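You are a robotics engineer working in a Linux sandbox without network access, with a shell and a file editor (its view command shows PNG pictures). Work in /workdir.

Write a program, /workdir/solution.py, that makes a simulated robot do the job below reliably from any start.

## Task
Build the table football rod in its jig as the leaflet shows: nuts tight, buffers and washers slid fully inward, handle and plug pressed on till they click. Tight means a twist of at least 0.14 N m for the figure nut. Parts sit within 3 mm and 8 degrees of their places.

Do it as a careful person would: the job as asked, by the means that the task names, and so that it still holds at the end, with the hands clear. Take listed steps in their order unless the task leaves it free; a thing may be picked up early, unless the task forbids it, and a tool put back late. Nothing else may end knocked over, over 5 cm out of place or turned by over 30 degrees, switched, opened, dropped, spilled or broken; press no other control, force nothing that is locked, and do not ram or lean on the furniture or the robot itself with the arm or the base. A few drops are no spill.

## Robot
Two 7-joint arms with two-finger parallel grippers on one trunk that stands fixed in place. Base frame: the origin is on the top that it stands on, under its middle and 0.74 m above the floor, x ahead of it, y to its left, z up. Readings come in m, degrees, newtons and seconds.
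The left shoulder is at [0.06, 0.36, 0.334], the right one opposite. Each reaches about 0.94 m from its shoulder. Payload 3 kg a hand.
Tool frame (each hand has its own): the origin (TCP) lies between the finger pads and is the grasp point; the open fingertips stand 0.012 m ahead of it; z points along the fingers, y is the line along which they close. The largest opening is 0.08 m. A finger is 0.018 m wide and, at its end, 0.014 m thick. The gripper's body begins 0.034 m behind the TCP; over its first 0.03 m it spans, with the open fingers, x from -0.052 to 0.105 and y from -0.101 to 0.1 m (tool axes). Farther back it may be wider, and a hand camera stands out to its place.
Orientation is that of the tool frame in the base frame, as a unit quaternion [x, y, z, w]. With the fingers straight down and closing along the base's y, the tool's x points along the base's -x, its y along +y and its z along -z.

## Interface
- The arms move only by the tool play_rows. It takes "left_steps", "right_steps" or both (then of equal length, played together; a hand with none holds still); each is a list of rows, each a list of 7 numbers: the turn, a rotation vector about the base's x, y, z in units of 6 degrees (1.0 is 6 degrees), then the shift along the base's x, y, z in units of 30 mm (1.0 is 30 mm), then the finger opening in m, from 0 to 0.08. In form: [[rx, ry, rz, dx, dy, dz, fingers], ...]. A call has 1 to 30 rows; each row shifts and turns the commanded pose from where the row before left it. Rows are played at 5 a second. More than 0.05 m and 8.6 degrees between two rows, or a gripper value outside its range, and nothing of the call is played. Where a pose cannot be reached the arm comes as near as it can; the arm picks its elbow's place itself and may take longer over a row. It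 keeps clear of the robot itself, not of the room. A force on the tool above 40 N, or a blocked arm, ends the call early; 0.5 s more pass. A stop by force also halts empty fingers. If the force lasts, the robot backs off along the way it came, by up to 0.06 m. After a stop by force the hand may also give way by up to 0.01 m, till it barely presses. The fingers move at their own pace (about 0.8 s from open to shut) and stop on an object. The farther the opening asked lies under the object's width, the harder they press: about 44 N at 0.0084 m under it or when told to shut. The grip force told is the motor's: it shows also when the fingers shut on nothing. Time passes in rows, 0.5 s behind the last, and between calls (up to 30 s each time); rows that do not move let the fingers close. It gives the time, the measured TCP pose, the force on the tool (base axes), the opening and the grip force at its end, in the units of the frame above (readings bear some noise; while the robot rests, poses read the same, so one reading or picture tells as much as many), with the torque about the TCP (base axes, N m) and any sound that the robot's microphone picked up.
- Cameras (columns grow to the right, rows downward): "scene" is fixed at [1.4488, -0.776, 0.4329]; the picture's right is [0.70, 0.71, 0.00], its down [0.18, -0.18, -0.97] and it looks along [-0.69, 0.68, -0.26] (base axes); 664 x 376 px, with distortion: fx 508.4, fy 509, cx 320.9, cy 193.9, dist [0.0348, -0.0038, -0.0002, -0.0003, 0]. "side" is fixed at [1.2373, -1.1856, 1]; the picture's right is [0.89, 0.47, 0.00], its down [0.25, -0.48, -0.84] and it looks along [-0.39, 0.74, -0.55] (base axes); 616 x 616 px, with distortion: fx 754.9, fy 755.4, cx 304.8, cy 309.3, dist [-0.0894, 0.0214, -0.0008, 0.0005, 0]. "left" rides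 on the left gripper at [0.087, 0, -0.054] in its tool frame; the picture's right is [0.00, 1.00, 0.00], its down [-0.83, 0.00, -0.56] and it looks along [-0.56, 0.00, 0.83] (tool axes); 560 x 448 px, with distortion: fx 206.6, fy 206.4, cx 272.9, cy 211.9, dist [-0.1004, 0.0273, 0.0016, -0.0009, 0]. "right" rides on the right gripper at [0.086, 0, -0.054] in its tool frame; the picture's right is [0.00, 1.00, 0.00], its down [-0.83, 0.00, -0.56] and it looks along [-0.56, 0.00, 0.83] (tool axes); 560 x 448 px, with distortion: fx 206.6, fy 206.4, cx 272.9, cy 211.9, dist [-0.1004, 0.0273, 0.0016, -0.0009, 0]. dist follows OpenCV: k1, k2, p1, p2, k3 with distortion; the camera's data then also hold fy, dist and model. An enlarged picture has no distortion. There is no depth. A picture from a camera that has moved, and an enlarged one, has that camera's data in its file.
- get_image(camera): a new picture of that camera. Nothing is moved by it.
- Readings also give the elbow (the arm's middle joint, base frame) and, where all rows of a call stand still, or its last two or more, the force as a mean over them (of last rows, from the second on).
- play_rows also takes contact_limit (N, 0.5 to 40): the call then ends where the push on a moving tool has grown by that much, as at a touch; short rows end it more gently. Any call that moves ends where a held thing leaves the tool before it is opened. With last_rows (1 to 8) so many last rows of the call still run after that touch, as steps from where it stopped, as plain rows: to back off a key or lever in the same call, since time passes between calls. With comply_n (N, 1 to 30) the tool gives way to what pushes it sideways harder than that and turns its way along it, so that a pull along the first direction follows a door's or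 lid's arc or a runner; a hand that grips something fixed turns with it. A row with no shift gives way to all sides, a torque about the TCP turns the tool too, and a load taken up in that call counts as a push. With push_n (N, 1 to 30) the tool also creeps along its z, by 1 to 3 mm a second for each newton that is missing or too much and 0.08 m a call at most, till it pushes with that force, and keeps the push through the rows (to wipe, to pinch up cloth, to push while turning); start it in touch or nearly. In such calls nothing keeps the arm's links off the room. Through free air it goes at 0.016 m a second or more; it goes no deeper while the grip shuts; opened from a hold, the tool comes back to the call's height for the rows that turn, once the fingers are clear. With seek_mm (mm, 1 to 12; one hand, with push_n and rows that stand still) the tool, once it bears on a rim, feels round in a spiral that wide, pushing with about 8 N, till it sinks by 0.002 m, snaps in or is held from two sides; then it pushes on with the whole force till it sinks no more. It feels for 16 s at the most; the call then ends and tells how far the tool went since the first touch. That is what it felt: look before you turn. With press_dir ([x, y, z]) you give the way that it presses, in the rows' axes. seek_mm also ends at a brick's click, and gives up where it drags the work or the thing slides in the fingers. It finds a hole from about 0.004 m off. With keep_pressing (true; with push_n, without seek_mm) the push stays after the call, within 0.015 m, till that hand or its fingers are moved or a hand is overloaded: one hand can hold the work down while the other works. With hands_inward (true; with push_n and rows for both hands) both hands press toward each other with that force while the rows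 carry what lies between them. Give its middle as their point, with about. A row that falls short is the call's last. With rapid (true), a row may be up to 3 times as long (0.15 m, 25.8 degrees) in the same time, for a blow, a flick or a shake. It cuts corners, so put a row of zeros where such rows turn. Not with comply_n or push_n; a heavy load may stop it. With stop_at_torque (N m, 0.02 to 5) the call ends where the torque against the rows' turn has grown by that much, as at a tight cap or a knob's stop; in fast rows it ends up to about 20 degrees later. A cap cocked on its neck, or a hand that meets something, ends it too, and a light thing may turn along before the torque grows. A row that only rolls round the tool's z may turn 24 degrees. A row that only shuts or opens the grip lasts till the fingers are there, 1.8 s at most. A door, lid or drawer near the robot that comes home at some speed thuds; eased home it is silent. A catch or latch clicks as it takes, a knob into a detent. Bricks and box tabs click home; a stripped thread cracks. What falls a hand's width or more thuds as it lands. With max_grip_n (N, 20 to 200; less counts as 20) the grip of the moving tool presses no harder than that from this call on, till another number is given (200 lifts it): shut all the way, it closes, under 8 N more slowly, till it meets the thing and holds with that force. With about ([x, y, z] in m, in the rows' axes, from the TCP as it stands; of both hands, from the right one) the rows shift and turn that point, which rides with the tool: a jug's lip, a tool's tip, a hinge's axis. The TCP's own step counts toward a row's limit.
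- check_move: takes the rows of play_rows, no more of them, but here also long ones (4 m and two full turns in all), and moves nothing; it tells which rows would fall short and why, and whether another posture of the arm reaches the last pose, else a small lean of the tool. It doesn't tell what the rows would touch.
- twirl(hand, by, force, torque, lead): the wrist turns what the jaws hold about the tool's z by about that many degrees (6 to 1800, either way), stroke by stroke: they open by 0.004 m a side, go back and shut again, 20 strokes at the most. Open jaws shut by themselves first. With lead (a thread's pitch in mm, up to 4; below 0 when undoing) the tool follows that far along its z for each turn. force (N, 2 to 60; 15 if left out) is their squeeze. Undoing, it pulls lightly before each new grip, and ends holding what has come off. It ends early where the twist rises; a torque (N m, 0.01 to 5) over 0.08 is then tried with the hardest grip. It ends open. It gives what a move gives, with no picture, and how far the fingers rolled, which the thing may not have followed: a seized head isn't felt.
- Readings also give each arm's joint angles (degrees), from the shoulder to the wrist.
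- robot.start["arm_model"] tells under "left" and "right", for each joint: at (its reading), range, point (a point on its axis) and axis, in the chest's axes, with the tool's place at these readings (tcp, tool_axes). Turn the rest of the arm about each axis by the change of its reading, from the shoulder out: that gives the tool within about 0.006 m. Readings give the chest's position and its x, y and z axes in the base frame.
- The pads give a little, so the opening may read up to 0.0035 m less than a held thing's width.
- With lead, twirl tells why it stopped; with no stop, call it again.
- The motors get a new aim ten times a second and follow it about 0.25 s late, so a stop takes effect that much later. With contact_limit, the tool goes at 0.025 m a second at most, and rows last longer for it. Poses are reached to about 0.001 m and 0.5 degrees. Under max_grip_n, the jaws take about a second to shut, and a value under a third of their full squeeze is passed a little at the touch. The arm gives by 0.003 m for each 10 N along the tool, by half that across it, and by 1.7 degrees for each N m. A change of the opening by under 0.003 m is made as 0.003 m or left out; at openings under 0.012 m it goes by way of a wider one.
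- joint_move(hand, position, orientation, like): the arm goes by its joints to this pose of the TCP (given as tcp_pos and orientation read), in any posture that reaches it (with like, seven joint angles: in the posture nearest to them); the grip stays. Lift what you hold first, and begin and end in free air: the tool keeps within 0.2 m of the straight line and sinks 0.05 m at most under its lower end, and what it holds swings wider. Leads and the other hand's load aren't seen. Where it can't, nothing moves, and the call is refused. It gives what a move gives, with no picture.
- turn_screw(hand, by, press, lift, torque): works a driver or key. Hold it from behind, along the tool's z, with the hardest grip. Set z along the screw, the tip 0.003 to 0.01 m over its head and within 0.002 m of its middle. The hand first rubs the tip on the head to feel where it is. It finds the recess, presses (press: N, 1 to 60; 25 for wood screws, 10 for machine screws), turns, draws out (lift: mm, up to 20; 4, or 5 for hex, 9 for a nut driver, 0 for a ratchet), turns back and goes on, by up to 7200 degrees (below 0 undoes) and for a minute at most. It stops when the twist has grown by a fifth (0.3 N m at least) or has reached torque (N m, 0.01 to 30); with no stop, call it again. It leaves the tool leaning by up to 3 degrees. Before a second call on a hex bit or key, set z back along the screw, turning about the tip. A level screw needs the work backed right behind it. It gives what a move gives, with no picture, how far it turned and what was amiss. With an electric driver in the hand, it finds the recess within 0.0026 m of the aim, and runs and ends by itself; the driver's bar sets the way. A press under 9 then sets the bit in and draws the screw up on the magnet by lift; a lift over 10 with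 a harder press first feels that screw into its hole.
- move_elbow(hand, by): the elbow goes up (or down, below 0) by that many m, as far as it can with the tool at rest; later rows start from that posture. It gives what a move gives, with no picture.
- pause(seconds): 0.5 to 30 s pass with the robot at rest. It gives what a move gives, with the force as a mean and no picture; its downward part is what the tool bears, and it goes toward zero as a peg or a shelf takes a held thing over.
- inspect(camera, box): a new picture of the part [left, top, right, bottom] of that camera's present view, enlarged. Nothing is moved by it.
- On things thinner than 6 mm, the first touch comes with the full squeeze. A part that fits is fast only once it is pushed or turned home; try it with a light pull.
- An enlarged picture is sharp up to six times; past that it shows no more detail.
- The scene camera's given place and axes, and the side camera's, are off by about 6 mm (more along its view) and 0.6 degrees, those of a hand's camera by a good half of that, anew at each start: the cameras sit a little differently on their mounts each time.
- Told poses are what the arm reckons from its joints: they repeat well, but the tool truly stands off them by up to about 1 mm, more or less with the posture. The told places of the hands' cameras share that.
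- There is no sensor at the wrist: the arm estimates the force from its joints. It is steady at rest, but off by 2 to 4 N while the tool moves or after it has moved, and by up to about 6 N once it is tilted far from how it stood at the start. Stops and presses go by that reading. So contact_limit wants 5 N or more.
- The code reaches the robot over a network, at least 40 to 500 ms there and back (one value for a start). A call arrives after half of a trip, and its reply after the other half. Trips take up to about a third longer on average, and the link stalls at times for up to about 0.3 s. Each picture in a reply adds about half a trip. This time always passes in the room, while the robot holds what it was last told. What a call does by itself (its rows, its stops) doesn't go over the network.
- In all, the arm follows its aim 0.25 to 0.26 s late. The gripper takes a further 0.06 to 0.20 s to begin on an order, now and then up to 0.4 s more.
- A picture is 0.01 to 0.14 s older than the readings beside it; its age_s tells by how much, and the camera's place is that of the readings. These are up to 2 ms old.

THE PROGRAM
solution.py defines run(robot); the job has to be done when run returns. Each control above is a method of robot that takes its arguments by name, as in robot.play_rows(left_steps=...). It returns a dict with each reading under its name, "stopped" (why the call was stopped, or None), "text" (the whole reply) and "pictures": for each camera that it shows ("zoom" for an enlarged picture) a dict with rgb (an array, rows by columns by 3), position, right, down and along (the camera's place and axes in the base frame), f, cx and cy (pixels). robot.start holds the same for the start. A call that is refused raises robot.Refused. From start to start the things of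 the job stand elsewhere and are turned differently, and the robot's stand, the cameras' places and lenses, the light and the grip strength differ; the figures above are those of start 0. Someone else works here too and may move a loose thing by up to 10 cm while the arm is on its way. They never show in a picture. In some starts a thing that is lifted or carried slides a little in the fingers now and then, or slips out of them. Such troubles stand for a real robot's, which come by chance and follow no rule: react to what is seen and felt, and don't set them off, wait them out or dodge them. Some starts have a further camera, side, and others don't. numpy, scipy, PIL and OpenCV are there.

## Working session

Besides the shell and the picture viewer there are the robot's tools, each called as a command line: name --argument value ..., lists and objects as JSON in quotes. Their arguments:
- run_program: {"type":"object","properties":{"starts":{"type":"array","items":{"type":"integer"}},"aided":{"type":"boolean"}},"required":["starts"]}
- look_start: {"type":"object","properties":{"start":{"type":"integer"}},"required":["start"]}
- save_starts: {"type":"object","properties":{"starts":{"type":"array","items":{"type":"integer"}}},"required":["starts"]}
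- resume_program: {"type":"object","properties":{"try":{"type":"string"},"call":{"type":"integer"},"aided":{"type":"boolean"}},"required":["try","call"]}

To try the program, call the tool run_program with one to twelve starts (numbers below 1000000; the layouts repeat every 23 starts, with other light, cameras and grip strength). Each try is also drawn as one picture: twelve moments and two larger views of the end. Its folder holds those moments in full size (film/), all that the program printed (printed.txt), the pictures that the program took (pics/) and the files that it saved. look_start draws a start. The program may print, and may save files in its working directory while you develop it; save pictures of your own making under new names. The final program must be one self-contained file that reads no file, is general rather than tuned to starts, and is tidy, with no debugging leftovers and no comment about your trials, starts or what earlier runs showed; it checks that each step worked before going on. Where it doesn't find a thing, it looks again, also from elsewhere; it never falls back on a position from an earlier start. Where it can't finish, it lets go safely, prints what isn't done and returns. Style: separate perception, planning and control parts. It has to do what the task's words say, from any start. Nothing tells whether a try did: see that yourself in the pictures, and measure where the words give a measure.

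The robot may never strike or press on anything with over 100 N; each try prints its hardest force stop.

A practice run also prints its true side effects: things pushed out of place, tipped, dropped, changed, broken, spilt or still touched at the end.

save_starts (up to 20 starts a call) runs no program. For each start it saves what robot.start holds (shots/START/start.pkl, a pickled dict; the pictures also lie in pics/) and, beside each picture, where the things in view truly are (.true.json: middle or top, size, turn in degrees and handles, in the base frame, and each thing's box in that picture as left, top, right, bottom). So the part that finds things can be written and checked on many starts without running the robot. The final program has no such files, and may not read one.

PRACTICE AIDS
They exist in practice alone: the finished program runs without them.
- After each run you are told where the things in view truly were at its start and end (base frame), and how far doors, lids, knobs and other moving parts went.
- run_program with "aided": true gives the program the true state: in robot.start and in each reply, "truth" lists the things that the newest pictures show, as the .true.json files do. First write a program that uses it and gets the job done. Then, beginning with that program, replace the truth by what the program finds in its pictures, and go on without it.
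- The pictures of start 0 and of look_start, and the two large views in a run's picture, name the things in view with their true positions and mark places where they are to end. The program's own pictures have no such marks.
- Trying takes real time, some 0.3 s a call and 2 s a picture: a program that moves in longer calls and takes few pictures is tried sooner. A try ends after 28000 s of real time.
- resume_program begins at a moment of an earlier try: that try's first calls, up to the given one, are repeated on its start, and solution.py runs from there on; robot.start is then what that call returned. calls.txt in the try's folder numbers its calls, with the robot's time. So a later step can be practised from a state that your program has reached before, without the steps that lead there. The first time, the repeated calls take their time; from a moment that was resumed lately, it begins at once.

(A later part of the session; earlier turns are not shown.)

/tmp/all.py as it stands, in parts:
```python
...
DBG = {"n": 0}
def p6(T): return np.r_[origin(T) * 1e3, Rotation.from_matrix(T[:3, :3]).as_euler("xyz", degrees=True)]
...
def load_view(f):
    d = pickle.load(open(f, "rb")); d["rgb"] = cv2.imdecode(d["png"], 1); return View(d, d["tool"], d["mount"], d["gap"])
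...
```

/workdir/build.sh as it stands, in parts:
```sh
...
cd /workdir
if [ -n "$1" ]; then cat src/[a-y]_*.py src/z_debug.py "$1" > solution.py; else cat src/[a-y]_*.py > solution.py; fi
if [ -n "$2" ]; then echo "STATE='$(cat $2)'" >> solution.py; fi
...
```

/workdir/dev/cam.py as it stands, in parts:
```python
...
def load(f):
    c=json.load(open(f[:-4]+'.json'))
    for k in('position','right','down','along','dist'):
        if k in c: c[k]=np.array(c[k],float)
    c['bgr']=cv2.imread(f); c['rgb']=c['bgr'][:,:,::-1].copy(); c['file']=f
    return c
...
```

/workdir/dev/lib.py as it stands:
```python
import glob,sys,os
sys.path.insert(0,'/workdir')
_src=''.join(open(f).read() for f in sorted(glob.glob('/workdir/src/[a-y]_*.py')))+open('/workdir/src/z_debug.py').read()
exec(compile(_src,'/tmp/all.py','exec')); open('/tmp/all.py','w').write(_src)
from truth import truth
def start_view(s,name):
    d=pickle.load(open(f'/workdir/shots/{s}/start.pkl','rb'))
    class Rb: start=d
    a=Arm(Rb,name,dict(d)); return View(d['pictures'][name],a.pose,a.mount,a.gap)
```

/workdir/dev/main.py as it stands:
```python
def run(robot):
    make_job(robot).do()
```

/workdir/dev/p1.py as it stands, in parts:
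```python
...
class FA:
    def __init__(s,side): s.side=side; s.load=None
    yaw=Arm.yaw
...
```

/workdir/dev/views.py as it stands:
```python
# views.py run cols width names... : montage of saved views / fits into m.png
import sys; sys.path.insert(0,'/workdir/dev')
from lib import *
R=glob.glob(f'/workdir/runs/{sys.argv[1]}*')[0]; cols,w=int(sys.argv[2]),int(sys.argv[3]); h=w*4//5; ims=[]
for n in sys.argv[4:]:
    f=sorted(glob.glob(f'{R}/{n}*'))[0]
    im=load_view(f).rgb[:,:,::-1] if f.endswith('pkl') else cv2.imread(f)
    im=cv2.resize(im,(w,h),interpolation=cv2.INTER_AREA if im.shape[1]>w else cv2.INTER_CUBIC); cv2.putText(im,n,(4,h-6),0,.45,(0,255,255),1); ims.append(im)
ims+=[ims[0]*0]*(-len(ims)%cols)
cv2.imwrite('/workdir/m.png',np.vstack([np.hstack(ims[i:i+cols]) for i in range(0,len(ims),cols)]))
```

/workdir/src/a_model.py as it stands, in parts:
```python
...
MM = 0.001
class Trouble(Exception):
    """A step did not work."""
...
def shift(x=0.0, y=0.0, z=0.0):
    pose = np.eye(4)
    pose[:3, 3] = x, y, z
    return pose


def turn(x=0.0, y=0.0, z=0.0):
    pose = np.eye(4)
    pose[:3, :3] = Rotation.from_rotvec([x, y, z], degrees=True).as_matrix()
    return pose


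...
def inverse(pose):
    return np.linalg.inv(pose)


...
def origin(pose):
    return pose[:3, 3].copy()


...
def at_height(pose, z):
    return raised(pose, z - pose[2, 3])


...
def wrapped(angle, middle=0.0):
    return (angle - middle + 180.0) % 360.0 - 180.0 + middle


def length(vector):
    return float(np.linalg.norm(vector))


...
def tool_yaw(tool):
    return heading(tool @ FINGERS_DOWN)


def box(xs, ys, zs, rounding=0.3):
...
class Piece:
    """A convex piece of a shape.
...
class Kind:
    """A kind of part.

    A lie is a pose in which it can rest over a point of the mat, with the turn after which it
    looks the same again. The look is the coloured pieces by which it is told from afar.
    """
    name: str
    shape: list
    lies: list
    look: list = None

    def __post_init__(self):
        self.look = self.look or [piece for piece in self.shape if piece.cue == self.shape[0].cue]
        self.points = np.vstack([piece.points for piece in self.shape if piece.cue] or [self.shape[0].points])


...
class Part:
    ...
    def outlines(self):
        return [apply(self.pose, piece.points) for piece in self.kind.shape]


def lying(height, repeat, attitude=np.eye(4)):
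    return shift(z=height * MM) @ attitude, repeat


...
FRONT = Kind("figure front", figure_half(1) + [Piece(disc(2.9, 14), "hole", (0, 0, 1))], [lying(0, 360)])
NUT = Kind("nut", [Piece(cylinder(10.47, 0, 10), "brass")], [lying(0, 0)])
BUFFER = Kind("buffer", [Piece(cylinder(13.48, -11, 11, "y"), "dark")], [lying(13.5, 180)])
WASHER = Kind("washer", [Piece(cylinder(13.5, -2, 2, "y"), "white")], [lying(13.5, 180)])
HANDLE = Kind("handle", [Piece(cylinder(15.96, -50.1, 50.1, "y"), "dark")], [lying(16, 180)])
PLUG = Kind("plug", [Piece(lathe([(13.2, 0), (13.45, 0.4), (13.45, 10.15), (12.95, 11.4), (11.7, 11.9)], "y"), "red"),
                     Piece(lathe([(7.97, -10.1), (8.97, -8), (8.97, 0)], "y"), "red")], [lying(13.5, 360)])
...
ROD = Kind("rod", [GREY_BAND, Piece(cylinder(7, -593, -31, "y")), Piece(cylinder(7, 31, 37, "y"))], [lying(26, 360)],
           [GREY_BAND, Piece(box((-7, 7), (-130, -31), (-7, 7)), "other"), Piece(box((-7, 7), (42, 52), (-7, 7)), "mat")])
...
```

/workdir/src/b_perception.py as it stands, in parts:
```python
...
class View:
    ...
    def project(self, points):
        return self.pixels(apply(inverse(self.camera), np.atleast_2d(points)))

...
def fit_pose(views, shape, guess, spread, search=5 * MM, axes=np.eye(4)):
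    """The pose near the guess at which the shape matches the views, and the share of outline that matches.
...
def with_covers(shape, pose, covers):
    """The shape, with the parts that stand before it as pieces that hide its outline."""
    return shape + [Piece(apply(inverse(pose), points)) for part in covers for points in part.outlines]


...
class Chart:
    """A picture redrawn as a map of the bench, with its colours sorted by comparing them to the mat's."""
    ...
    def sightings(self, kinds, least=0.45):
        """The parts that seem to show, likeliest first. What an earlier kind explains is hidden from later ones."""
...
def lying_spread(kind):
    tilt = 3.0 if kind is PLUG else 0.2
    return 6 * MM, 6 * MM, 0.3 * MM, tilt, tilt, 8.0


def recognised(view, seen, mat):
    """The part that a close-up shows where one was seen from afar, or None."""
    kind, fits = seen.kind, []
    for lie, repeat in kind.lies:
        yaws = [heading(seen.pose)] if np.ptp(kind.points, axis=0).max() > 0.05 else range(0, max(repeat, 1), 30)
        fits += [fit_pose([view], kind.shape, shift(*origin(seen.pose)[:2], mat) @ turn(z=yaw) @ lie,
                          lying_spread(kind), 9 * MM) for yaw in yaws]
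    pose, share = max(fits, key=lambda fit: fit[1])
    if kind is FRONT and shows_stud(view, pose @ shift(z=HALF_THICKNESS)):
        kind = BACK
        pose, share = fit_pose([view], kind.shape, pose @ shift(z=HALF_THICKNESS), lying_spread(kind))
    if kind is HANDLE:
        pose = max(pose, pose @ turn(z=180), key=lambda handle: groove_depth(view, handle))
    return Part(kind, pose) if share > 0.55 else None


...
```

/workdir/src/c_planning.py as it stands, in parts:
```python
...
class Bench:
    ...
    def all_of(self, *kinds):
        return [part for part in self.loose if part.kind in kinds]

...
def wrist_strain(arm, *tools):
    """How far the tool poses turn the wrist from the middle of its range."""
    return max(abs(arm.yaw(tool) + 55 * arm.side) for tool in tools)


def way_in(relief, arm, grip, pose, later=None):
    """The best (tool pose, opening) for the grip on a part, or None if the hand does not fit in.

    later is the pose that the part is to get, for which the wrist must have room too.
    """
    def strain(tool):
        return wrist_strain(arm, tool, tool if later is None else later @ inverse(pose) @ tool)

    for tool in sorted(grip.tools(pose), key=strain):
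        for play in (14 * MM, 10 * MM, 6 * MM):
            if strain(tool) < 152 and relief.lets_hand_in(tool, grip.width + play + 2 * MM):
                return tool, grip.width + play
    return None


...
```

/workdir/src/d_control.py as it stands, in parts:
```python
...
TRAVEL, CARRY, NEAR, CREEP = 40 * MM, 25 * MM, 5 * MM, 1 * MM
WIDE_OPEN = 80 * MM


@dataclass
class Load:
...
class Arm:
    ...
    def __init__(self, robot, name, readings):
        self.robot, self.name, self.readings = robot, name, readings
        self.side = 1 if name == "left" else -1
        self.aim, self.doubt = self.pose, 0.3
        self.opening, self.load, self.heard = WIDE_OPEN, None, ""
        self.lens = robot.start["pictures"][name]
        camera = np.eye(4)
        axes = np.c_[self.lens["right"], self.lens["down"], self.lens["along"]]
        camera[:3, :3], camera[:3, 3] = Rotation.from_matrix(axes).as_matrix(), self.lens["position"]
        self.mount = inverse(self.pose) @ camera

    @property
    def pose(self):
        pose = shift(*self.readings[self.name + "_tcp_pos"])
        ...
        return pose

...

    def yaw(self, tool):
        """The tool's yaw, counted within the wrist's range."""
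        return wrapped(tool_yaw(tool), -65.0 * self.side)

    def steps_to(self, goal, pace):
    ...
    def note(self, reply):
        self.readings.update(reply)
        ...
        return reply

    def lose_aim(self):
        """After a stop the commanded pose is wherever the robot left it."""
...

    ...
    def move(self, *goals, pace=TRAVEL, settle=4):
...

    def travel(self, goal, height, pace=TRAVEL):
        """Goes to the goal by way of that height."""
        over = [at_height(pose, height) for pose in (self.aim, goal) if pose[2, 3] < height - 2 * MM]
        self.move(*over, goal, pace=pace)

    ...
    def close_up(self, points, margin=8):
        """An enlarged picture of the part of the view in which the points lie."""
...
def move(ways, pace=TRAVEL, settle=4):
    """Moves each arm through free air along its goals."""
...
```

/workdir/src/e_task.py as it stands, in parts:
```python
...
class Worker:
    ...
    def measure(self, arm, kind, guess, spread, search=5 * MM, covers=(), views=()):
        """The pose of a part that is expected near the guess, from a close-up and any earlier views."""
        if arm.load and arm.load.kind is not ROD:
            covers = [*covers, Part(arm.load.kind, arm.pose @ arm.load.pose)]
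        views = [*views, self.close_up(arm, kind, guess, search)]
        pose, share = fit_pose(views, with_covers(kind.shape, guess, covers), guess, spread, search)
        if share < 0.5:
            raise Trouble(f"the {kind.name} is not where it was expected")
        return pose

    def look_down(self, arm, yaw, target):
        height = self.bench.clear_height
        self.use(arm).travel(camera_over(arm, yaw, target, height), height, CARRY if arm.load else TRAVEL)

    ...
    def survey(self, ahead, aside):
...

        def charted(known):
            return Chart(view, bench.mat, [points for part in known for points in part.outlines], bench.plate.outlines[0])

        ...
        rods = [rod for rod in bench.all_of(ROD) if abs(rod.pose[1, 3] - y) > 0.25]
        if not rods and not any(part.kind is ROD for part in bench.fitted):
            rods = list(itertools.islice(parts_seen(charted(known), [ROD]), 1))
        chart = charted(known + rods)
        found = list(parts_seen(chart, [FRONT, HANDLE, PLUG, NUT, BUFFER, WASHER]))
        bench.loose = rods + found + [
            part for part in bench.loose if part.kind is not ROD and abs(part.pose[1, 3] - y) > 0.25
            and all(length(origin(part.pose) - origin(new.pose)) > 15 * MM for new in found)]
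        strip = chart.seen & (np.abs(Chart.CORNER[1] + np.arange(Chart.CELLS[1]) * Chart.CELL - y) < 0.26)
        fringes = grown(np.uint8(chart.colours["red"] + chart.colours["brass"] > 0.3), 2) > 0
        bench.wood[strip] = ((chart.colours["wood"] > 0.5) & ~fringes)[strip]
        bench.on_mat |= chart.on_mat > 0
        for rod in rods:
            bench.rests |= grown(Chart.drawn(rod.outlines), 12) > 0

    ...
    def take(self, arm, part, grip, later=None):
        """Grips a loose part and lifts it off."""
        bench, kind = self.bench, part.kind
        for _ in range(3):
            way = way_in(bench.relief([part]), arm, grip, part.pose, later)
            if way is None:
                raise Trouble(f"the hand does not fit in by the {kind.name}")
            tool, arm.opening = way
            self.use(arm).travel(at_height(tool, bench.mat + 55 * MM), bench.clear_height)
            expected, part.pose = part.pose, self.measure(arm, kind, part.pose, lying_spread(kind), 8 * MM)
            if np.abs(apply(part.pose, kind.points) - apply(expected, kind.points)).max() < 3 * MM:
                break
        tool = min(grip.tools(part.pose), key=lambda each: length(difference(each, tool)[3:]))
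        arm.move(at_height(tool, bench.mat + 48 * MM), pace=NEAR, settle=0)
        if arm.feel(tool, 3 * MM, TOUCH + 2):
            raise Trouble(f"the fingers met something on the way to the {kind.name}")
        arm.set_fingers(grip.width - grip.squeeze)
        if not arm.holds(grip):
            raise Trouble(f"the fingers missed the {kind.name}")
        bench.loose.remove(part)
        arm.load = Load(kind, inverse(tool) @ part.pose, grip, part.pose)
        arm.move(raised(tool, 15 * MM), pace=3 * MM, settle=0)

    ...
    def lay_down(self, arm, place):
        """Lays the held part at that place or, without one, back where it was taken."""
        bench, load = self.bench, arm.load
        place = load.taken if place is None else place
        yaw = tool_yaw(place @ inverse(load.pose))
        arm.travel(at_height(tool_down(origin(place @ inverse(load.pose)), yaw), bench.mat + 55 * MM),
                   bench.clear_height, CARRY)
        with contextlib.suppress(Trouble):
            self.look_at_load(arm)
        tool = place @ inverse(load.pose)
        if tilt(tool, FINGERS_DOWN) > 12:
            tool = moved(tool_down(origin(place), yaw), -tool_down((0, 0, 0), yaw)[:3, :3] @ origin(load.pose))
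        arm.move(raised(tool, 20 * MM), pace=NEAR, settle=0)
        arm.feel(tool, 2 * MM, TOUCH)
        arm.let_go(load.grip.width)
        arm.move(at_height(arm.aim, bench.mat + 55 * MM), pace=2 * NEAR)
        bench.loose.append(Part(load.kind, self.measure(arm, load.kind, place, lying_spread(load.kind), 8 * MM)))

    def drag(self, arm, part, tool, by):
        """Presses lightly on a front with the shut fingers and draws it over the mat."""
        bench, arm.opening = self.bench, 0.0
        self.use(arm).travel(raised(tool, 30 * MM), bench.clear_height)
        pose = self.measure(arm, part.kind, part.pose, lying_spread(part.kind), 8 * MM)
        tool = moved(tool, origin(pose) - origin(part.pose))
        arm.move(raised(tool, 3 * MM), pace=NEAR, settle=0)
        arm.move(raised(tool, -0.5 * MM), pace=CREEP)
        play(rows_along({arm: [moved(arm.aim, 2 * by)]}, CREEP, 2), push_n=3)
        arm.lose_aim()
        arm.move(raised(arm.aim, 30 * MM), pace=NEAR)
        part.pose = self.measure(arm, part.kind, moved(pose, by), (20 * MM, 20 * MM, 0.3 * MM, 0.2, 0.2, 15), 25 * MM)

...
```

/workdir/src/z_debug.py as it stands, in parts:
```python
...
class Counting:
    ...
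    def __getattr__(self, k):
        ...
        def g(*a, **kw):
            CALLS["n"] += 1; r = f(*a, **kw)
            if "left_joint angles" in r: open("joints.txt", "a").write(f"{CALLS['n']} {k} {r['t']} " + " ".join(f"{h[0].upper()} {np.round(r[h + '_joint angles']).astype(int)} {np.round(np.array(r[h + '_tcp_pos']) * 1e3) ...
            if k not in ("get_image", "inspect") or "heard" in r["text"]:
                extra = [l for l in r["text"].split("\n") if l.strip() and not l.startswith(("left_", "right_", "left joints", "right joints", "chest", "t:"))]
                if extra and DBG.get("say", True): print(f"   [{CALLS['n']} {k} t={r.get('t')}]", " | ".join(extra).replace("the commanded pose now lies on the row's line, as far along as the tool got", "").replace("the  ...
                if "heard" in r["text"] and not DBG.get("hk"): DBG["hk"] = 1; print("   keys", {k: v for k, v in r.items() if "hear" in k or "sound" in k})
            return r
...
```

View /workdir/m.png

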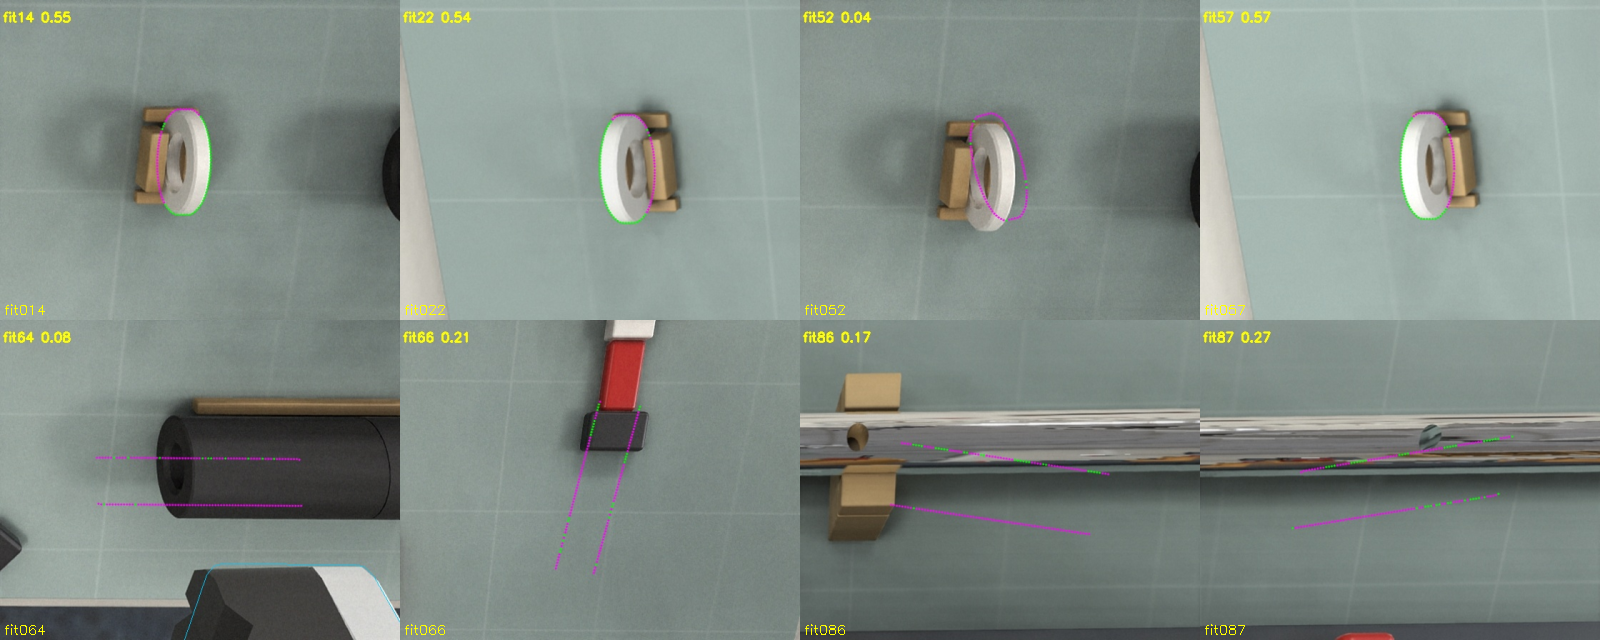

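```bash
cd /workdir && python3 - <<'E'
import re
def sub(f,a,b,n=1):
    s=open(f).read(); assert s.count(a)>=1,(f,a); open(f,'w').write(s.replace(a,b) if n==0 else s.replace(a,b,n))
A,B,C,D,E_=['src/'+n for n in('a_model.py','b_perception.py','c_planning.py','d_control.py','e_task.py')]
# ---- stand
sub(A,'''    looks the same again. The look is the coloured pieces by which it is told from afar.
''','''    looks the same again. The look is the coloured pieces by which it is told from afar. The
    stand is what may hide some of it while it lies there.
''')
sub(A,'''    look: list = None

''','''    look: list = None
    stand: tuple = ()

''')
sub(A,'''"white")], [lying(13.5, 180)])''','''"white")], [lying(13.5, 180)],
              stand=(Piece(box((-11, 11), (-6, 6), (-13.5, -5))),))''')
sub(B,'''        fits += [fit_pose([view], kind.shape, shift''','''        fits += [fit_pose([view], [*kind.shape, *kind.stand], shift''')
# ---- posture
sub(D,'''        self.mount = inverse(self.pose) @ camera
''','''        self.mount = inverse(self.pose) @ camera
        self.shoulder = np.add(readings["chest position"], readings["arm_model"][name]["point"][0])
''')
sub(D,'''    def yaw(self, tool):
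        """The tool's yaw, counted within the wrist's range."""
        return wrapped(tool_yaw(tool), -65.0 * self.side)
''','''    def bearing(self, tool):
        x, y, _ = origin(tool) - self.shoulder
        return np.degrees(np.arctan2(y, x))

    def wrist_turn(self, tool):
        """How far from the middle of its range the last joint stands at this tool pose, with the elbow up."""
        return wrapped(self.side * (tool_yaw(tool) - self.bearing(tool)) - WRIST_MIDDLE)

    def yaw(self, tool):
        """The tool's yaw, counted within the wrist's range."""
        return self.bearing(tool) + self.side * (self.wrist_turn(tool) + WRIST_MIDDLE)
''')
sub(D,'''WIDE_OPEN = 80 * MM
''','''WIDE_OPEN = 80 * MM
WRIST_MIDDLE = -45.0
SWING_HEIGHT = 0.17
''')
sub(D,'''    def travel(self, goal, height, pace=TRAVEL):
        """Goes to the goal by way of that height."""
''','''    def swing(self, goal):
        """Goes to the goal by the joints, into the posture with the elbow up."""
        if self.aim[2, 3] < SWING_HEIGHT - 2 * MM:
            self.move(at_height(self.aim, SWING_HEIGHT), settle=0)
        posture = [-self.side * self.bearing(goal), 10, 0, 135, 0, 40, self.wrist_turn(goal) + WRIST_MIDDLE]
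        reply = self.note(self.robot.joint_move(
            hand=self.name, position=origin(goal).tolist(), like=[float(angle) for angle in posture],
            orientation=Rotation.from_matrix(goal[:3, :3]).as_quat().tolist()))
        if reply["stopped"]:
            self.lose_aim()
            raise Trouble(f"a move was stopped: {reply['stopped']}")
        self.aim, self.doubt = goal, 1.0

    def travel(self, goal, height, pace=TRAVEL):
        """Goes to the goal by way of that height. Rows wind the arm up in time, so long empty ways go by the joints."""
        if not self.load and (length(origin(goal) - origin(self.aim)) > 0.2
                              or abs(self.readings[self.name + "_joint angles"][2]) > 45):
            self.swing(at_height(goal, max(goal[2, 3], SWING_HEIGHT)))
''')
sub(C,'''    return max(abs(arm.yaw(tool) + 55 * arm.side) for tool in tools)''','''    return max(abs(arm.wrist_turn(tool)) for tool in tools)''')
s=open(E_).read()
a=s.index("        def charted(known):"); b=s.index("        strip = chart.seen")
s=s[:a]+'''        def charted(parts):
            covers = [points for part in bench.nests + bench.fitted + parts for points in part.outlines]
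            return Chart(view, bench.mat, covers, bench.plate.outlines[0])

        def confirmed(sightings):
            for seen in sightings:
                if abs(seen.pose[1, 3] - y) < 0.26:
                    part = recognised(self.close_up(arm, seen.kind, seen.pose, 14 * MM), seen, bench.mat)
                    if part:
                        yield part

        rods = [rod for rod in bench.all_of(ROD) if abs(rod.pose[1, 3] - y) > 0.25] or list(confirmed(bench.all_of(ROD)))
        if not rods and not any(part.kind is ROD for part in bench.fitted):
            rods = list(itertools.islice(confirmed(charted([]).sightings([ROD])), 1))
        chart = charted(rods)
        found = list(confirmed(chart.sightings([FRONT, HANDLE, PLUG, NUT, BUFFER, WASHER])))
        for part in bench.loose:
            if part.kind is not ROD and all(length(origin(part.pose) - origin(new.pose)) > 18 * MM for new in found):
                found += [part] if abs(part.pose[1, 3] - y) > 0.25 else confirmed([part])
        bench.loose = rods + found
'''+s[b:]
s=s.replace('''            expected, part.pose = part.pose, self.measure(arm, kind, part.pose, lying_spread(kind), 8 * MM)
''','''            expected, part.pose = part.pose, self.measure_lying(arm, kind, part.pose)
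''').replace("self.measure(arm, load.kind, place, lying_spread(load.kind), 8 * MM)","self.measure_lying(arm, load.kind, place)").replace("self.measure(arm, part.kind, part.pose, lying_spread(part.kind), 8 * MM)","self.measure_lying(arm, part.kind, part.pose)")
s=s.replace('''    def look_down(self''','''    def measure_lying(self, arm, kind, guess):
        return self.measure(arm, kind, guess, lying_spread(kind), 8 * MM, [Part(Kind("stand", [*kind.stand], []), guess)]
                            if kind.stand else [])

    def look_down(self''')
open(E_,'w').write(s)
E
cat > dev/w2.py <<'E'
from lib import *
import glob
R='/workdir/runs/033_start2/'
DBG['draw']=False
fs=sorted(glob.glob(R+'v*zoom*'))
for f in fs:
    v=load_view(f); c=v.camera; 
    d=c[:3,2]; p=origin(c)+d*(0.0225-c[2,3])/d[2]
    for w in ((.578,.375),(.578,-.315)):
        q=v.project(np.array([*w,.0225]))[0]
        if np.abs(q-v.size/2).max()<40 and v.focal[0]>1500:
            out=[]
            for dx,dy in((0,0),(-2,2.4),(2,4),(-3,-4)):
                seen=Part(WASHER,shift(w[0]+dx*MM,w[1]+dy*MM,.0225)); 
                fits=[fit_pose([v],[*WASHER.shape,*WASHER.stand],shift(*origin(seen.pose)[:2],.009)@turn(z=y)@WASHER.lies[0][0],lying_spread(WASHER),9*MM) for y in range(0,180,30)]
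                P,sh=max(fits,key=lambda f:f[1]); out.append(f"{sh:.2f} {p6(P)[[0,1,5]].round(1)}")
            print(f[-20:],*out)
E
python3 dev/w2.py
```

```text
2/v031_left_zoom.pkl 0.82 [578.6 375.   -0.2] 0.82 [578.6 375.   -0.2] 0.82 [578.7 375.   -0.2] 0.82 [578.6 375.   -0.2]
/v040_right_zoom.pkl 0.83 [ 578.  -314.6    0.1] 0.83 [ 578.  -314.6    0.1] 0.83 [ 578.  -314.6    0.1] 0.83 [ 578.  -314.6    0.1]
2/v071_left_zoom.pkl 0.81 [578.4 375.   -0.4] 0.81 [578.4 375.   -0.4] 0.81 [578.4 375.   -0.5] 0.81 [578.4 375.   -0.4]
/v077_right_zoom.pkl 0.81 [ 577.8 -314.4    0.1] 0.81 [ 577.8 -314.3    0.1] 0.81 [ 577.8 -314.3    0.1] 0.81 [ 577.8 -314.4    0.1]
2/v100_left_zoom.pkl 0.81 [578.4 374.7  -0.1] 0.81 [578.4 374.7  -0.1] 0.81 [578.4 374.7  -0.1] 0.81 [578.4 374.7  -0.1]
/v119_right_zoom.pkl 0.82 [ 578.2 -314.7    0.2] 0.82 [ 578.2 -314.7    0.2] 0.82 [ 578.2 -314.7    0.2] 0.82 [ 578.2 -314.7    0.2]
2/v144_left_zoom.pkl 0.82 [579.  374.8  -0.3] 0.82 [579.  374.8  -0.3] 0.82 [579.  374.8  -0.3] 0.82 [579.  374.8  -0.3]
/v160_right_zoom.pkl 0.81 [ 578.8 -314.9    0.3] 0.81 [ 578.8 -314.9    0.2] 0.81 [ 578.8 -314.9    0.2] 0.81 [ 578.8 -314.9    0.3]
2/v183_left_zoom.pkl 0.81 [578.7 375.3  -0.5] 0.81 [578.7 375.3  -0.5] 0.79 [578.7 375.3  -0.5] 0.81 [578.7 375.2  -0.5]
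/v189_right_zoom.pkl 0.81 [ 578.2 -314.9    0.1] 0.81 [ 578.2 -314.9    0. ] 0.81 [ 578.2 -314.9    0.1] 0.81 [ 578.2 -314.9    0. ]
2/v213_left_zoom.pkl 0.79 [578.4 374.6  -0.4] 0.81 [578.4 374.6  -0.4] 0.81 [578.4 374.7  -0.4] 0.81 [578.4 374.6  -0.4]
/v231_right_zoom.pkl 0.83 [ 578.3 -314.8    0.2] 0.83 [ 578.3 -314.8    0.2] 0.83 [ 578.3 -314.8    0.2] 0.83 [ 578.3 -314.8    0.2]
```

```bash
cd /workdir && cat > sub.py <<'E'
A,B,C,D,T,Z=['/workdir/src/'+n for n in('a_model.py','b_perception.py','c_planning.py','d_control.py','e_task.py','z_debug.py')]
def sub(f,a,b,n=1):
    s=open(f).read(); assert s.count(a)>=1,(f,a); assert n!=1 or s.count(a)==1,(s.count(a),a); open(f,'w').write(s.replace(a,b))
def between(f,a,b,new):
    s=open(f).read(); i=s.index(a); j=s.index(b,i+1); open(f,'w').write(s[:i]+new+s[j:])
E
python3 - <<'E'
from sub import *
sub(T,'''lying_spread(kind), 8 * MM, [Part(Kind("stand", [*kind.stand], []), guess)]
                            if kind.stand else [])''','lying_spread(kind), 8 * MM)')
sub(T,"with_covers(kind.shape, guess, covers)","with_covers([*kind.shape, *kind.stand], guess, covers)")
sub(C,"strain(tool) < 152","strain(tool) < 145")
E
sed -i 's/    def __init__(s,side): s.side=side; s.load=None/    def __init__(s,side): s.side=side; s.load=None; s.shoulder=np.array([.06,.36*side,.334])\n    bearing=Arm.bearing; wrist_turn=Arm.wrist_turn/' dev/p1.py; python3 dev/p1.py | grep -c -E "STUCK|NOFIT|None"; ./build.sh dev/main.py
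```

```text
0
```

run_program --starts '[2]'

```text
start 2: the program crashed; ended at 628 s after 287 calls; force stops 1, the hardest at 40 N; side effects: none; picture: runs/035_start2/film.png
truly, at the start (base frame, m): figure back middle [0.62, -0.225, 0.028], turned 90.0 degrees; figure front middle [0.392, 0.295, 0.016], turned 11.0 degrees; figure back middle [0.62, -0.155, 0.028], turned 90.0 degrees; figure front middle [0.657, 0.286, 0.016], turned 139.0 degrees; figure back middle [0.62, -0.085, 0.028], turned 90.0 degrees; figure front middle [0.516, 0.288, 0.016], turned 8.0 degrees; football rod middle [0.361, 0.065, 0.035], turned 180.0 degrees; rod buffer middle [0.651, -0.315, 0.022], turned 180.0 degrees; rod washer middle [0.578, -0.315, 0.022], turned 0.0 degrees; rod buffer middle [0.581, 0.445, 0.022], turned 180.0 degrees; rod washer middle [0.578, 0.375, 0.022], turned 0.0 degrees; figure nut middle [0.66, 0.01, 0.014], turned 90.0 degrees; figure nut middle [0.66, 0.06, 0.014], turned 90.0 degrees; figure nut middle [0.66, 0.11, 0.014], turned 90.0 degrees; rod handle middle [0.651, 0.43, 0.025], turned 180.0 degrees; handle plug middle [0.596, 0.081, 0.022], turned -124.0 degrees
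truly, at the end (base frame, m): figure back middle [0.473, 0.145, 0.06], turned 90.0 degrees; figure front middle [0.473, 0.145, 0.062], turned 90.0 degrees; figure back middle [0.472, -0.155, 0.06], turned 89.0 degrees; figure front middle [0.473, -0.156, 0.062], turned 89.0 degrees; figure back middle [0.473, -0.005, 0.06], turned 90.0 degrees; figure front middle [0.473, -0.006, 0.062], turned 90.0 degrees; football rod middle [0.455, 0.05, 0.055], turned 180.0 degrees; rod buffer middle [0.651, -0.315, 0.022], turned 180.0 degrees; rod washer middle [0.578, -0.315, 0.022], turned 0.0 degrees; rod buffer middle [0.581, 0.445, 0.022], turned 180.0 degrees; rod washer middle [0.578, 0.375, 0.022], turned 0.0 degrees; figure nut middle [0.455, -0.155, 0.076], turned 71.0 degrees; figure nut middle [0.66, 0.06, 0.014], turned 90.0 degrees; figure nut middle [0.66, 0.11, 0.014], turned 90.0 degrees; rod handle middle [0.651, 0.43, 0.025], turned 180.0 degrees; handle plug middle [0.596, 0.081, 0.022], turned -130.0 degrees
 0. ] 
   [273 play_rows t=541.4] stops so far: 1, the hardest at 40 N
   [274 play_rows t=543.2] stops so far: 1, the hardest at 40 N
   [275 play_rows t=547.3] stops so far: 1, the hardest at 40 N
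   measure figure front [ 456.26 -155.12   55.19   -0.     -0.04    0.2 ] d [ 1.3  -0.4   0.16 -0.   -0.04  0.19] share 0.97 fit70
   [277 play_rows t=550.3] stops so far: 1, the hardest at 40 N
   load [ 455.7  -155.37   85.24    0.67    0.06    0.  ] held [   0.21   -0.1    14.16 -179.49   -0.06  -90.  ] gap 20.2 F [ 0.5 -0.2  0.3] share 0.81 fit71
   [279 play_rows t=552.8] stops so far: 1, the hardest at 40 N
   [280 play_rows t=555.8] stops so far: 1, the hardest at 40 N
   feel right at [ 456.  -154.9   88.6] short [0.15 0.11 0.05] F [ 0.7  0.3 -1.4] 
   load [ 456.03 -155.41   74.56    0.14    0.11    0.01] held [   0.37   -0.05   14.05 -179.29   -0.03  -90.01] gap 20.2 F [ 0.7  0.3 -1.4] share 0.20 fit77
   [282 play_rows t=558.2] stops so far: 1, the hardest at 40 N
== tightening nut 1 (call 282 t 558.2 v96 fit77)
   measure nut [ 455.95 -155.26   74.22    0.34    0.05    0.02] d [ 0.98 -0.55  1.19  0.34  0.05  0.02] share 0.74 fit78
   [284 play_rows t=560.5] stops so far: 1, the hardest at 40 N
   [285 twirl t=625.8] stops so far: 1, the hardest at 40 N | fingers rolled: 1100.0 | strokes: 7
   measure nut [ 454.67 -154.53   71.49    0.17   -0.02    0.03] d [-1.28  0.73 -2.74 -0.17 -0.07  0.01] share 0.87 fit79
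   [287 play_rows t=628.2] stops so far: 1, the hardest at 40 N
Traceback (most recent call last):
  File "solution.py", line 1817, in run
    make_job(robot).do()
    ~~~~~~~~~~~~~~~~~~^^
  File "solution.py", line 1442, in do
    while steps and self.attempt(*steps[0]):
                    ~~~~~~~~~~~~^^^^^^^^^^^
  File "solution.py", line 1790, in attempt_
    checkpoint(self, name); r = _attempt(self, name, *a, **k)
                                ~~~~~~~~^^^^^^^^^^^^^^^^^^^^^
  File "solution.py", line 1432, in attempt
    step()
    ~~~~^^
  File "solution.py", line 1601, in tighten
    reached = arm.twirl(360 * max(left, 0) / THREAD_PITCH + 240, NUT_TORQUES[slips >= 2])
                                                                 ~~~~~~~~~~~^^^^^^^^^^^^
TypeError: tuple indices must be integers or slices, not numpy.bool
```

```bash
cd /workdir && python3 - <<'E'
from sub import *
sub(Z,'"chest", "t:"))]','"chest", "t:", "stops so far"))]')
E
grep -v "\] stops so far: 1, the hardest at 40 N$" runs/035_start2/printed.txt | awk '/figure back 3/{f=1} f' | head -90 | cut -c1-230;  grep -v inspect runs/035_start2/joints.txt | sed 's/play_rows//; s/  */ /g; s/ e\[[^]]*\]//g' | awk 'NR%6==1 || /joint_move/' | cut -c1-140 | head -50
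```

```text
== figure back 3 (call 104 t 174.6 v50 fit32)
   measure figure front [513.86 305.4    8.9    0.02  -0.04 -81.81] d [-0.21  0.23 -0.14 -0.04 -0.01 -0.02] share 1.00 fit33
   feel left at [514.3 303.9  23.1] short [-0.3   0.52 -0.4 ] F [-0.2 -1.8  0.4] 
   load [552.8  303.91  49.83   0.17  -0.09 179.91] held [   1.13    0.11   14.16 -179.71   -0.03  179.98] gap 29.7 F [ 0.3 -2.8  1.7] share 0.95 fit34
   feel left at [550.9 304.5  23.3] short [-0.01 -0.45 -0.23] F [ 0.1 -2.7  2.3] 
   measure figure front [552.04 304.24   8.84   0.02  -0.06 179.89] d [ 0.04  0.24 -0.06 -0.01  0.02 -0.11] share 0.99 fit35
   laid down at [552.   304.     8.9    0.02  -0.04 180.  ]
   measure figure front [388.77 312.18   8.92  -0.01  -0.03 -78.55] d [-0.4  -0.01 -0.07 -0.02 -0.    0.13] share 0.85 fit36
   [126 play_rows t=226.0] stops so far: 1, the hardest at 40 N | stopped in row 13 (left hand): the force on the tool passed its limit at 40 N (the readings are from after the stop); the commanded pose is now the measured one
   measure figure front [392.02 312.13   8.86  -0.    -0.05 -78.87] d [-8.75 -0.06 -0.06 -0.02 -0.01 -0.33] share 0.94 fit37
   dragged by [12.  0.  0.] to [392.02 312.13   8.86  -0.    -0.05 -78.87]
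   measure figure front [392.07 311.9    8.75  -0.    -0.06 -78.86] d [ 0.05 -0.23 -0.11 -0.01 -0.    0.02] share 0.87 fit38
   measure figure front [395.04 311.4    8.69  -0.01  -0.11 -79.29] d [-9.03 -0.5  -0.06 -0.05 -0.   -0.43] share 1.00 fit39
   dragged by [12.  0.  0.] to [395.04 311.4    8.69  -0.01  -0.11 -79.29]
   measure figure front [394.77 311.54   8.62  -0.    -0.11 -79.17] d [-0.27  0.15 -0.06 -0.01 -0.    0.11] share 0.88 fit40
   measure figure front [399.19 311.03   8.56  -0.01  -0.14 -79.82] d [-7.58 -0.51 -0.06 -0.03 -0.   -0.65] share 0.99 fit41
   dragged by [12.  0.  0.] to [399.19 311.03   8.56  -0.01  -0.14 -79.82]
   measure figure front [398.99 311.11   8.49  -0.01  -0.15 -79.68] d [-0.2   0.07 -0.08 -0.01  0.    0.14] share 1.00 fit42
   feel left at [411.5 242.   23. ] short [ 0.02  0.28 -0.53] F [ 0.1 -0.6  0.5] 
   load [400.03 383.94  50.55  -0.12  -0.07  90.07] held [  69.92    0.15   13.75  179.79   -0.17 -179.91] gap 23.1 F [ 1.3 -1.2 -0.5] share 0.99 fit43
   feel left at [399.7 454.1  23. ] short [ 0.38 -0.26 -0.37] F [-0.5 -2.9  1.2] 
   measure figure front [399.68 384.18   8.46  -0.01  -0.12  90.13] d [-0.32  0.18 -0.03 -0.03 -0.    0.13] share 1.00 fit44
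   laid down at [400.   384.     8.49  -0.01  -0.15  90.  ]
   measure figure back [ 602.61 -224.82   23.12   -0.01    0.01    0.02] d [-0.32  0.39  0.11  0.   -0.    0.03] share 1.00 fit45
   feel right at [ 603.5 -224.9   23.7] short [ 0.11  0.08 -0.08] F [-0.4  1.   0.4] 
   measure nest [456.02 145.18  41.4   -0.    -0.     0.14] d [ 0.14 -0.1   0.36 -0.   -0.    0.12] share 0.94 fit46
   load [454.36 144.98  68.94  -0.11  -0.01   0.37] held [   1.34   -0.11    0.06 -179.99    0.12  179.98] gap 29.5 F [-1.4 -0.7 -1. ] share 1.00 fit47
   feel right at [456.3 145.8  55.7] short [ 0.06 -0.51 -0.74] F [-0.8 -0.1  1.6] 
   load [454.87 145.68  55.75  -0.09   0.21  -0.21] held [   1.43   -0.12   -0.05 -179.98    0.02  179.98] gap 29.5 F [-0.8 -0.1  1.6] share 0.89 fit48
   measure figure back [454.94 145.84  55.83   0.02   0.39  -0.1 ] d [-0.08  0.66  0.43  0.02  0.39 -0.24] share 0.93 fit49
== rod (call 176 t 337.8 v67 fit49)
   rod [454.09  -4.49  96.7   -0.05   8.86  -0.07] v71
   measure figure back [ 455.03 -154.08   55.06   -0.     -0.     -0.06] d [ 0.06  0.64  0.03 -0.   -0.   -0.07] share 1.00 fit50
   measure figure back [454.88 145.56  54.63   0.     0.04  -0.14] d [-0.01  0.27 -0.4   0.    0.04 -0.16] share 0.99 fit51
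   rod [454.95  -4.41  90.88  -0.16  -0.4   -0.02] v75
   measure figure back [ 454.88 -154.05   55.13   -0.      0.01   -0.01] d [-0.09  0.67  0.1  -0.    0.01 -0.02] share 1.00 fit52
   measure figure back [455.11 145.29  54.64   0.     0.04  -0.13] d [ 0.22  0.   -0.4   0.    0.04 -0.15] share 0.98 fit53
   [201 play_rows t=382.4] stops so far: 1, the hardest at 40 N | stopped in row 13 (left hand): touch; 
== figure front 1 (call 203 t 387.0 v77 fit53)
   measure figure front [646.15 273.26   8.82  -0.    -0.08  49.19] d [ 0.03  0.11 -0.22  0.04 -0.03  0.16] share 1.00 fit54
   feel left at [657.6 286.4  23. ] short [-0.02  0.09 -0.36] F [-0.5 -1.8  2.8] 
   measure figure back [ 455.27 -154.53   54.94   -0.      0.     -0.18] d [ 0.3   0.19 -0.09 -0.    0.   -0.2 ] share 0.96 fit55
   load [ 454.99 -154.15   84.84   -0.15   -0.19   -0.39] held [-17.92   0.02  14.37 179.97   0.53   0.05] gap 29.3 F [-0.6 -2.2  0. ] share 0.84 fit56
   feel left at [ 473.5 -154.6   86.5] short [-0.18  0.04 -0.35] F [ 0.  -1.9  0.3] 
   load [ 455.29 -154.56   72.09   -0.19   -0.09   -0.41] held [-18.13   0.04  14.52 179.92   0.44   0.07] gap 29.3 F [ 0.  -1.9  0.3] share 0.84 fit57
   feel left at [ 473.3 -155.2   68.8] short [0.2  0.66 0.02] F [ 0.1 -2.4  2.3] 
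   measure figure front [ 456.32 -155.1    54.55   -0.12   -0.16    0.12] d [ 1.06 -0.57 -0.39 -0.12 -0.16  0.31] share 0.77 fit58
== figure front 2 (call 225 t 438.9 v82 fit58)
   measure figure front [552.26 304.38   8.8    0.02  -0.05 179.79] d [ 0.23  0.14 -0.05 -0.   -0.01 -0.1 ] share 0.94 fit59
   feel left at [535.  304.6  22.5] short [-0.22 -0.15  0.11] F [ 0.8 -1.4  1.4] 
   measure figure back [455.15  -5.14  55.01  -0.     0.     0.06] d [ 0.22 -0.42 -0.03 -0.    0.    0.05] share 0.99 fit60
   load [455.34  -4.82  85.14   0.1   -0.03   0.41] held [ 17.13   0.06  13.69 179.98   0.15 179.94] gap 29.3 F [ 0.  -4.1 -0.6] share 0.83 fit61
   feel left at [472.5  -4.8  86.2] short [-0.19 -0.4  -0.55] F [-0.7 -2.   0.6] 
   load [455.48  -4.65  72.46   0.15  -0.15  -0.15] held [  16.99    0.06   13.77 -179.96    0.26  179.92] gap 29.3 F [-0.7 -2.   0.6] share 0.89 fit62
   feel left at [472.1  -5.5  68.5] short [ 0.1   0.31 -0.3 ] F [-1.5 -2.5  1.5] 
   measure figure front [454.86  -5.2   54.47  -0.06  -0.18  -0.05] d [-0.29 -0.06 -0.54 -0.06 -0.18 -0.11] share 0.84 fit63
== figure front 3 (call 245 t 480.6 v87 fit63)
   measure figure front [399.72 384.49   8.43  -0.01  -0.13  89.99] d [ 0.04  0.31 -0.03  0.01 -0.   -0.14] share 1.00 fit64
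   feel left at [399.6 402.1  22.7] short [ 0.12 -0.14 -0.43] F [ 2.5 -2.6  1. ] 
   measure figure back [455.17 145.5   54.98   0.    -0.    -0.15] d [ 0.29  0.21 -0.05  0.   -0.   -0.17] share 1.00 fit65
   load [454.18 145.67  84.23   0.22  -0.04   0.17] held [ -18.16    0.05   14.14 -179.89    0.27   -0.17] gap 29.3 F [-1.  -2.9  0.9] share 0.84 fit66
   feel left at [473.7 145.4  86.4] short [-0.3   0.08 -0.36] F [-0.3 -3.4  1.6] 
   load [455.35 145.37  72.22   0.27  -0.06   0.14] held [ -18.29    0.06   14.26 -179.85    0.28   -0.14] gap 29.3 F [-0.3 -3.4  1.6] share 0.83 fit67
   feel left at [473.6 145.5  68.6] short [-0.06  0.    0.05] F [-0.8 -4.6  1.2] 
   measure figure front [456.44 145.36  54.63  -0.11  -0.11   0.12] d [ 1.26 -0.14 -0.35 -0.11 -0.11  0.27] share 0.77 fit68
== nut 1 (call 264 t 519.2 v92 fit68)
   measure nut [660.25  10.47   9.28   0.03  -0.01  -1.21] d [-0.68 -0.13  0.23  0.03 -0.01 -0.9 ] share 0.89 fit69
   feel right at [659.9  10.2  24.1] short [ 0.35  0.26 -0.32] F [-0.1 -0.7  0. ] 
   measure figure front [ 456.26 -155.12   55.19   -0.     -0.04    0.2 ] d [ 1.3  -0.4   0.16 -0.   -0.04  0.19] share 0.97 fit70
   load [ 455.7  -155.37   85.24    0.67    0.06    0.  ] held [   0.21   -0.1    14.16 -179.49   -0.06  -90.  ] gap 20.2 F [ 0.5 -0.2  0.3] share 0.81 fit71
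   feel right at [ 456.  -154.9   88.6] short [0.15 0.11 0.05] F [ 0.7  0.3 -1.4] 
   load [ 456.03 -155.41   74.56    0.14    0.11    0.01] held [   0.37   -0.05   14.05 -179.29   -0.03  -90.01] gap 20.2 F [ 0.7  0.3 -1.4] share 0.20 fit77
== tightening nut 1 (call 282 t 558.2 v96 fit77)
   measure nut [ 455.95 -155.26   74.22    0.34    0.05    0.02] d [ 0.98 -0.55  1.19  0.34  0.05  0.02] share 0.74 fit78
   [285 twirl t=625.8] stops so far: 1, the hardest at 40 N | fingers rolled: 1100.0 | strokes: 7
   measure nut [ 454.67 -154.53   71.49    0.17   -0.02    0.03] d [-1.28  0.73 -2.74 -0.17 -0.07  0.01] share 0.87 fit79
Traceback (most recent call last):
  File "solution.py", line 1817, in run
    make_job(robot).do()
    ~~~~~~~~~~~~~~~~~~^^
  File "solution.py", line 1442, in do
    while steps and self.attempt(*steps[0]):
                    ~~~~~~~~~~~~^^^^^^^^^^^
  File "solution.py", line 1790, in attempt_
    checkpoint(self, name); r = _attempt(self, name, *a, **k)
                                ~~~~~~~~^^^^^^^^^^^^^^^^^^^^^
1 joint_move 1.5 R [-12 -8 34 134 6 53 19] [ 510 -169 285] L [-23 -18 0 146 0 52 -23] [450 520 280]
11 22.4 R [ 67 -2 -37 157 -3 25 34] [ 396 -155 131] L [-23 -18 0 146 0 52 -22] [450 520 280]
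22 joint_move 43.7 R [-23 -18 0 146 0 52 -23] [ 450 -520 280] L [-23 -18 0 146 0 52 -22] [450 520 280]
24 joint_move 47.7 R [-22 -18 0 146 0 52 -23] [ 450 -520 280] L [ 12 11 8 112 4 73 18] [558 167 263]
31 63.0 R [-22 -18 0 146 0 52 -23] [ 450 -520 280] L [ 64 11 -36 140 12 32 18] [497 143 143]
43 82.4 R [-22 -18 0 146 0 52 -23] [ 450 -520 280] L [ 83 2 -50 144 3 34 -60] [450 112 170]
44 joint_move 85.7 R [-22 -18 0 146 0 52 -23] [ 450 -520 280] L [ 6 7 5 118 3 71 10] [555 250 261]
60 joint_move 100.3 R [-22 -18 0 146 0 52 -23] [ 450 -520 280] L [-23 -18 1 146 0 52 -23] [450 520 280]
62 joint_move 105.0 R [ 11 9 6 114 4 73 16] [ 556 -192 265] L [-23 -18 1 146 0 52 -23] [450 520 280]
63 107.6 R [ 11 9 6 115 4 73 16] [ 555 -191 265] L [-23 -18 1 146 0 52 -23] [450 520 280]
72 joint_move 115.5 R [ 23 18 -2 120 1 42 20] [ 604 -155 170] L [-23 -18 1 146 0 52 -23] [450 520 280]
78 127.3 R [ 22 34 -1 119 2 27 19] [ 604 -155 39] L [-23 -18 1 146 0 52 -23] [450 520 280]
87 144.4 R [ 27 12 0 148 0 21 28] [ 456 -155 90] L [-23 -18 1 146 0 52 -23] [450 520 280]
95 160.6 R [ 35 26 2 119 -2 35 39] [528 -4 111] L [-23 -18 1 146 0 52 -23] [450 520 280]
105 176.5 R [ 39 11 2 131 -1 38 43] [457 -5 170] L [-23 -18 1 146 0 52 -23] [450 520 280]
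106 joint_move 179.5 R [-23 -18 0 146 0 52 -22] [ 450 -520 280] L [-23 -18 1 146 0 52 -23] [450 520 280]
108 joint_move 183.7 R [-23 -18 0 146 0 52 -22] [ 450 -520 280] L [ -3 1 10 145 0 34 -75] [514 304 170]
112 191.5 R [-23 -18 0 146 0 52 -22] [ 450 -520 280] L [ 0 25 5 143 -10 13 -68] [514 304 23]
119 208.3 R [-23 -18 0 146 0 52 -22] [ 450 -520 280] L [ -12 29 15 135 -24 18 -156] [551 305 23]
127 229.1 R [-23 -18 0 146 0 52 -22] [ 450 -520 280] L [-15 7 19 165 -14 9 -42] [399 312 65]
136 249.8 R [-23 -18 0 146 0 52 -22] [ 450 -520 280] L [-21 7 24 165 -20 9 -37] [395 311 64]
145 269.7 R [-23 -18 0 146 0 52 -22] [ 450 -520 280] L [-15 12 26 159 -30 11 -40] [411 242 58]
152 287.7 R [-23 -18 0 146 0 52 -22] [ 450 -520 280] L [-53 15 26 159 -46 10 108] [400 454 43]
158 joint_move 300.5 R [-23 -18 0 146 0 52 -22] [ 450 -520 280] L [-23 -18 1 146 0 52 -23] [450 520 280]
159 302.4 R [-23 -18 0 146 0 52 -22] [ 450 -520 280] L [-23 -18 1 146 0 52 -23] [450 520 280]
160 joint_move 305.3 R [ 17 15 -3 125 2 40 13] [ 604 -225 170] L [-23 -18 1 146 0 52 -22] [450 520 280]
166 318.2 R [ 16 32 -2 123 2 25 12] [ 603 -225 38] L [-23 -18 1 146 0 52 -22] [450 520 280]
175 337.8 R [ 48 35 4 106 -4 39 54] [456 145 90] L [-23 -18 1 146 0 52 -22] [450 520 280]
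178 joint_move 342.6 R [ -2 -22 33 167 22 34 101] [ 360 -215 170] L [-23 -18 1 146 0 52 -23] [450 520 280]
180 joint_move 348.3 R [ -2 -20 33 167 21 31 101] [ 360 -215 160] L [ -1 -23 28 168 20 34 99] [361 237 170]
182 352.8 R [ 4 2 21 167 -4 11 118] [ 361 -215 78] L [-12 1 33 169 -4 10 115] [361 237 78]
190 367.8 R [ 37 7 -18 153 6 20 103] [ 454 -230 100] L [ 28 7 -9 153 3 20 108] [454 222 100]
204 388.7 R [ 29 -8 -11 158 -12 22 118] [ 454 -230 170] L [ 55 7 -33 157 4 10 108] [455 222 102]
205 joint_move 393.0 R [-23 -18 0 146 0 52 -22] [ 450 -520 281] L [ 55 7 -33 157 4 10 108] [455 222 102]
208 joint_move 403.4 R [-23 -18 0 146 0 52 -22] [ 450 -520 280] L [ 1 21 6 116 -4 44 -122] [658 286 170]
211 407.8 R [-23 -18 0 146 0 52 -22] [ 450 -520 280] L [ 2 34 5 115 -6 31 -120] [658 286 57]
219 427.5 R [-23 -18 0 146 0 52 -22] [ 450 -520 280] L [ 32 39 21 101 -19 43 -118] [ 474 -155 97]
227 joint_move 443.2 R [-23 -18 0 146 0 52 -22] [ 450 -520 280] L [ 0 4 7 141 -1 35 -173] [534 305 170]
234 461.9 R [-23 -18 0 146 0 52 -22] [ 450 -520 280] L [ 51 27 -13 117 10 37 31] [530 -5 111]
243 478.1 R [-23 -18 0 146 0 52 -22] [ 450 -520 280] L [ 55 27 -12 126 13 28 32] [472 -5 68]
247 joint_move 486.2 R [-23 -18 0 146 0 52 -22] [ 450 -520 280] L [ 19 -20 -30 166 -18 33 -84] [399 402 170]
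251 494.1 R [-23 -18 0 146 0 52 -22] [ 450 -520 280] L [ 8 18 -5 160 41 3 -128] [400 402 23]
259 511.6 R [-23 -18 0 146 0 52 -22] [ 450 -520 280] L [ 57 17 -27 143 19 23 -166] [474 145 86]
266 joint_move 525.3 R [-23 -18 0 146 0 52 -22] [ 450 -520 280] L [-22 -18 0 146 0 52 -22] [450 520 280]
267 527.2 R [-23 -18 0 146 0 52 -22] [ 450 -520 280] L [-22 -18 0 146 0 52 -22] [450 520 280]
268 joint_move 530.7 R [ 31 37 0 88 0 54 -58] [661 10 171] L [-22 -18 0 146 0 52 -22] [450 520 280]
274 543.2 R [ 31 50 1 87 -1 43 -56] [660 11 38] L [-22 -18 0 146 0 52 -22] [450 520 280]
284 560.5 R [ 26 12 1 148 0 21 -62] [ 456 -155 90] L [-22 -18 0 146 0 52 -22] [450 520 280]
```

```bash
cd /workdir && python3 dev/views.py 035 4 400 fit058 fit070 fit071 fit072 fit078 fit079 fit036 fit068
```

```text
(no output)
```

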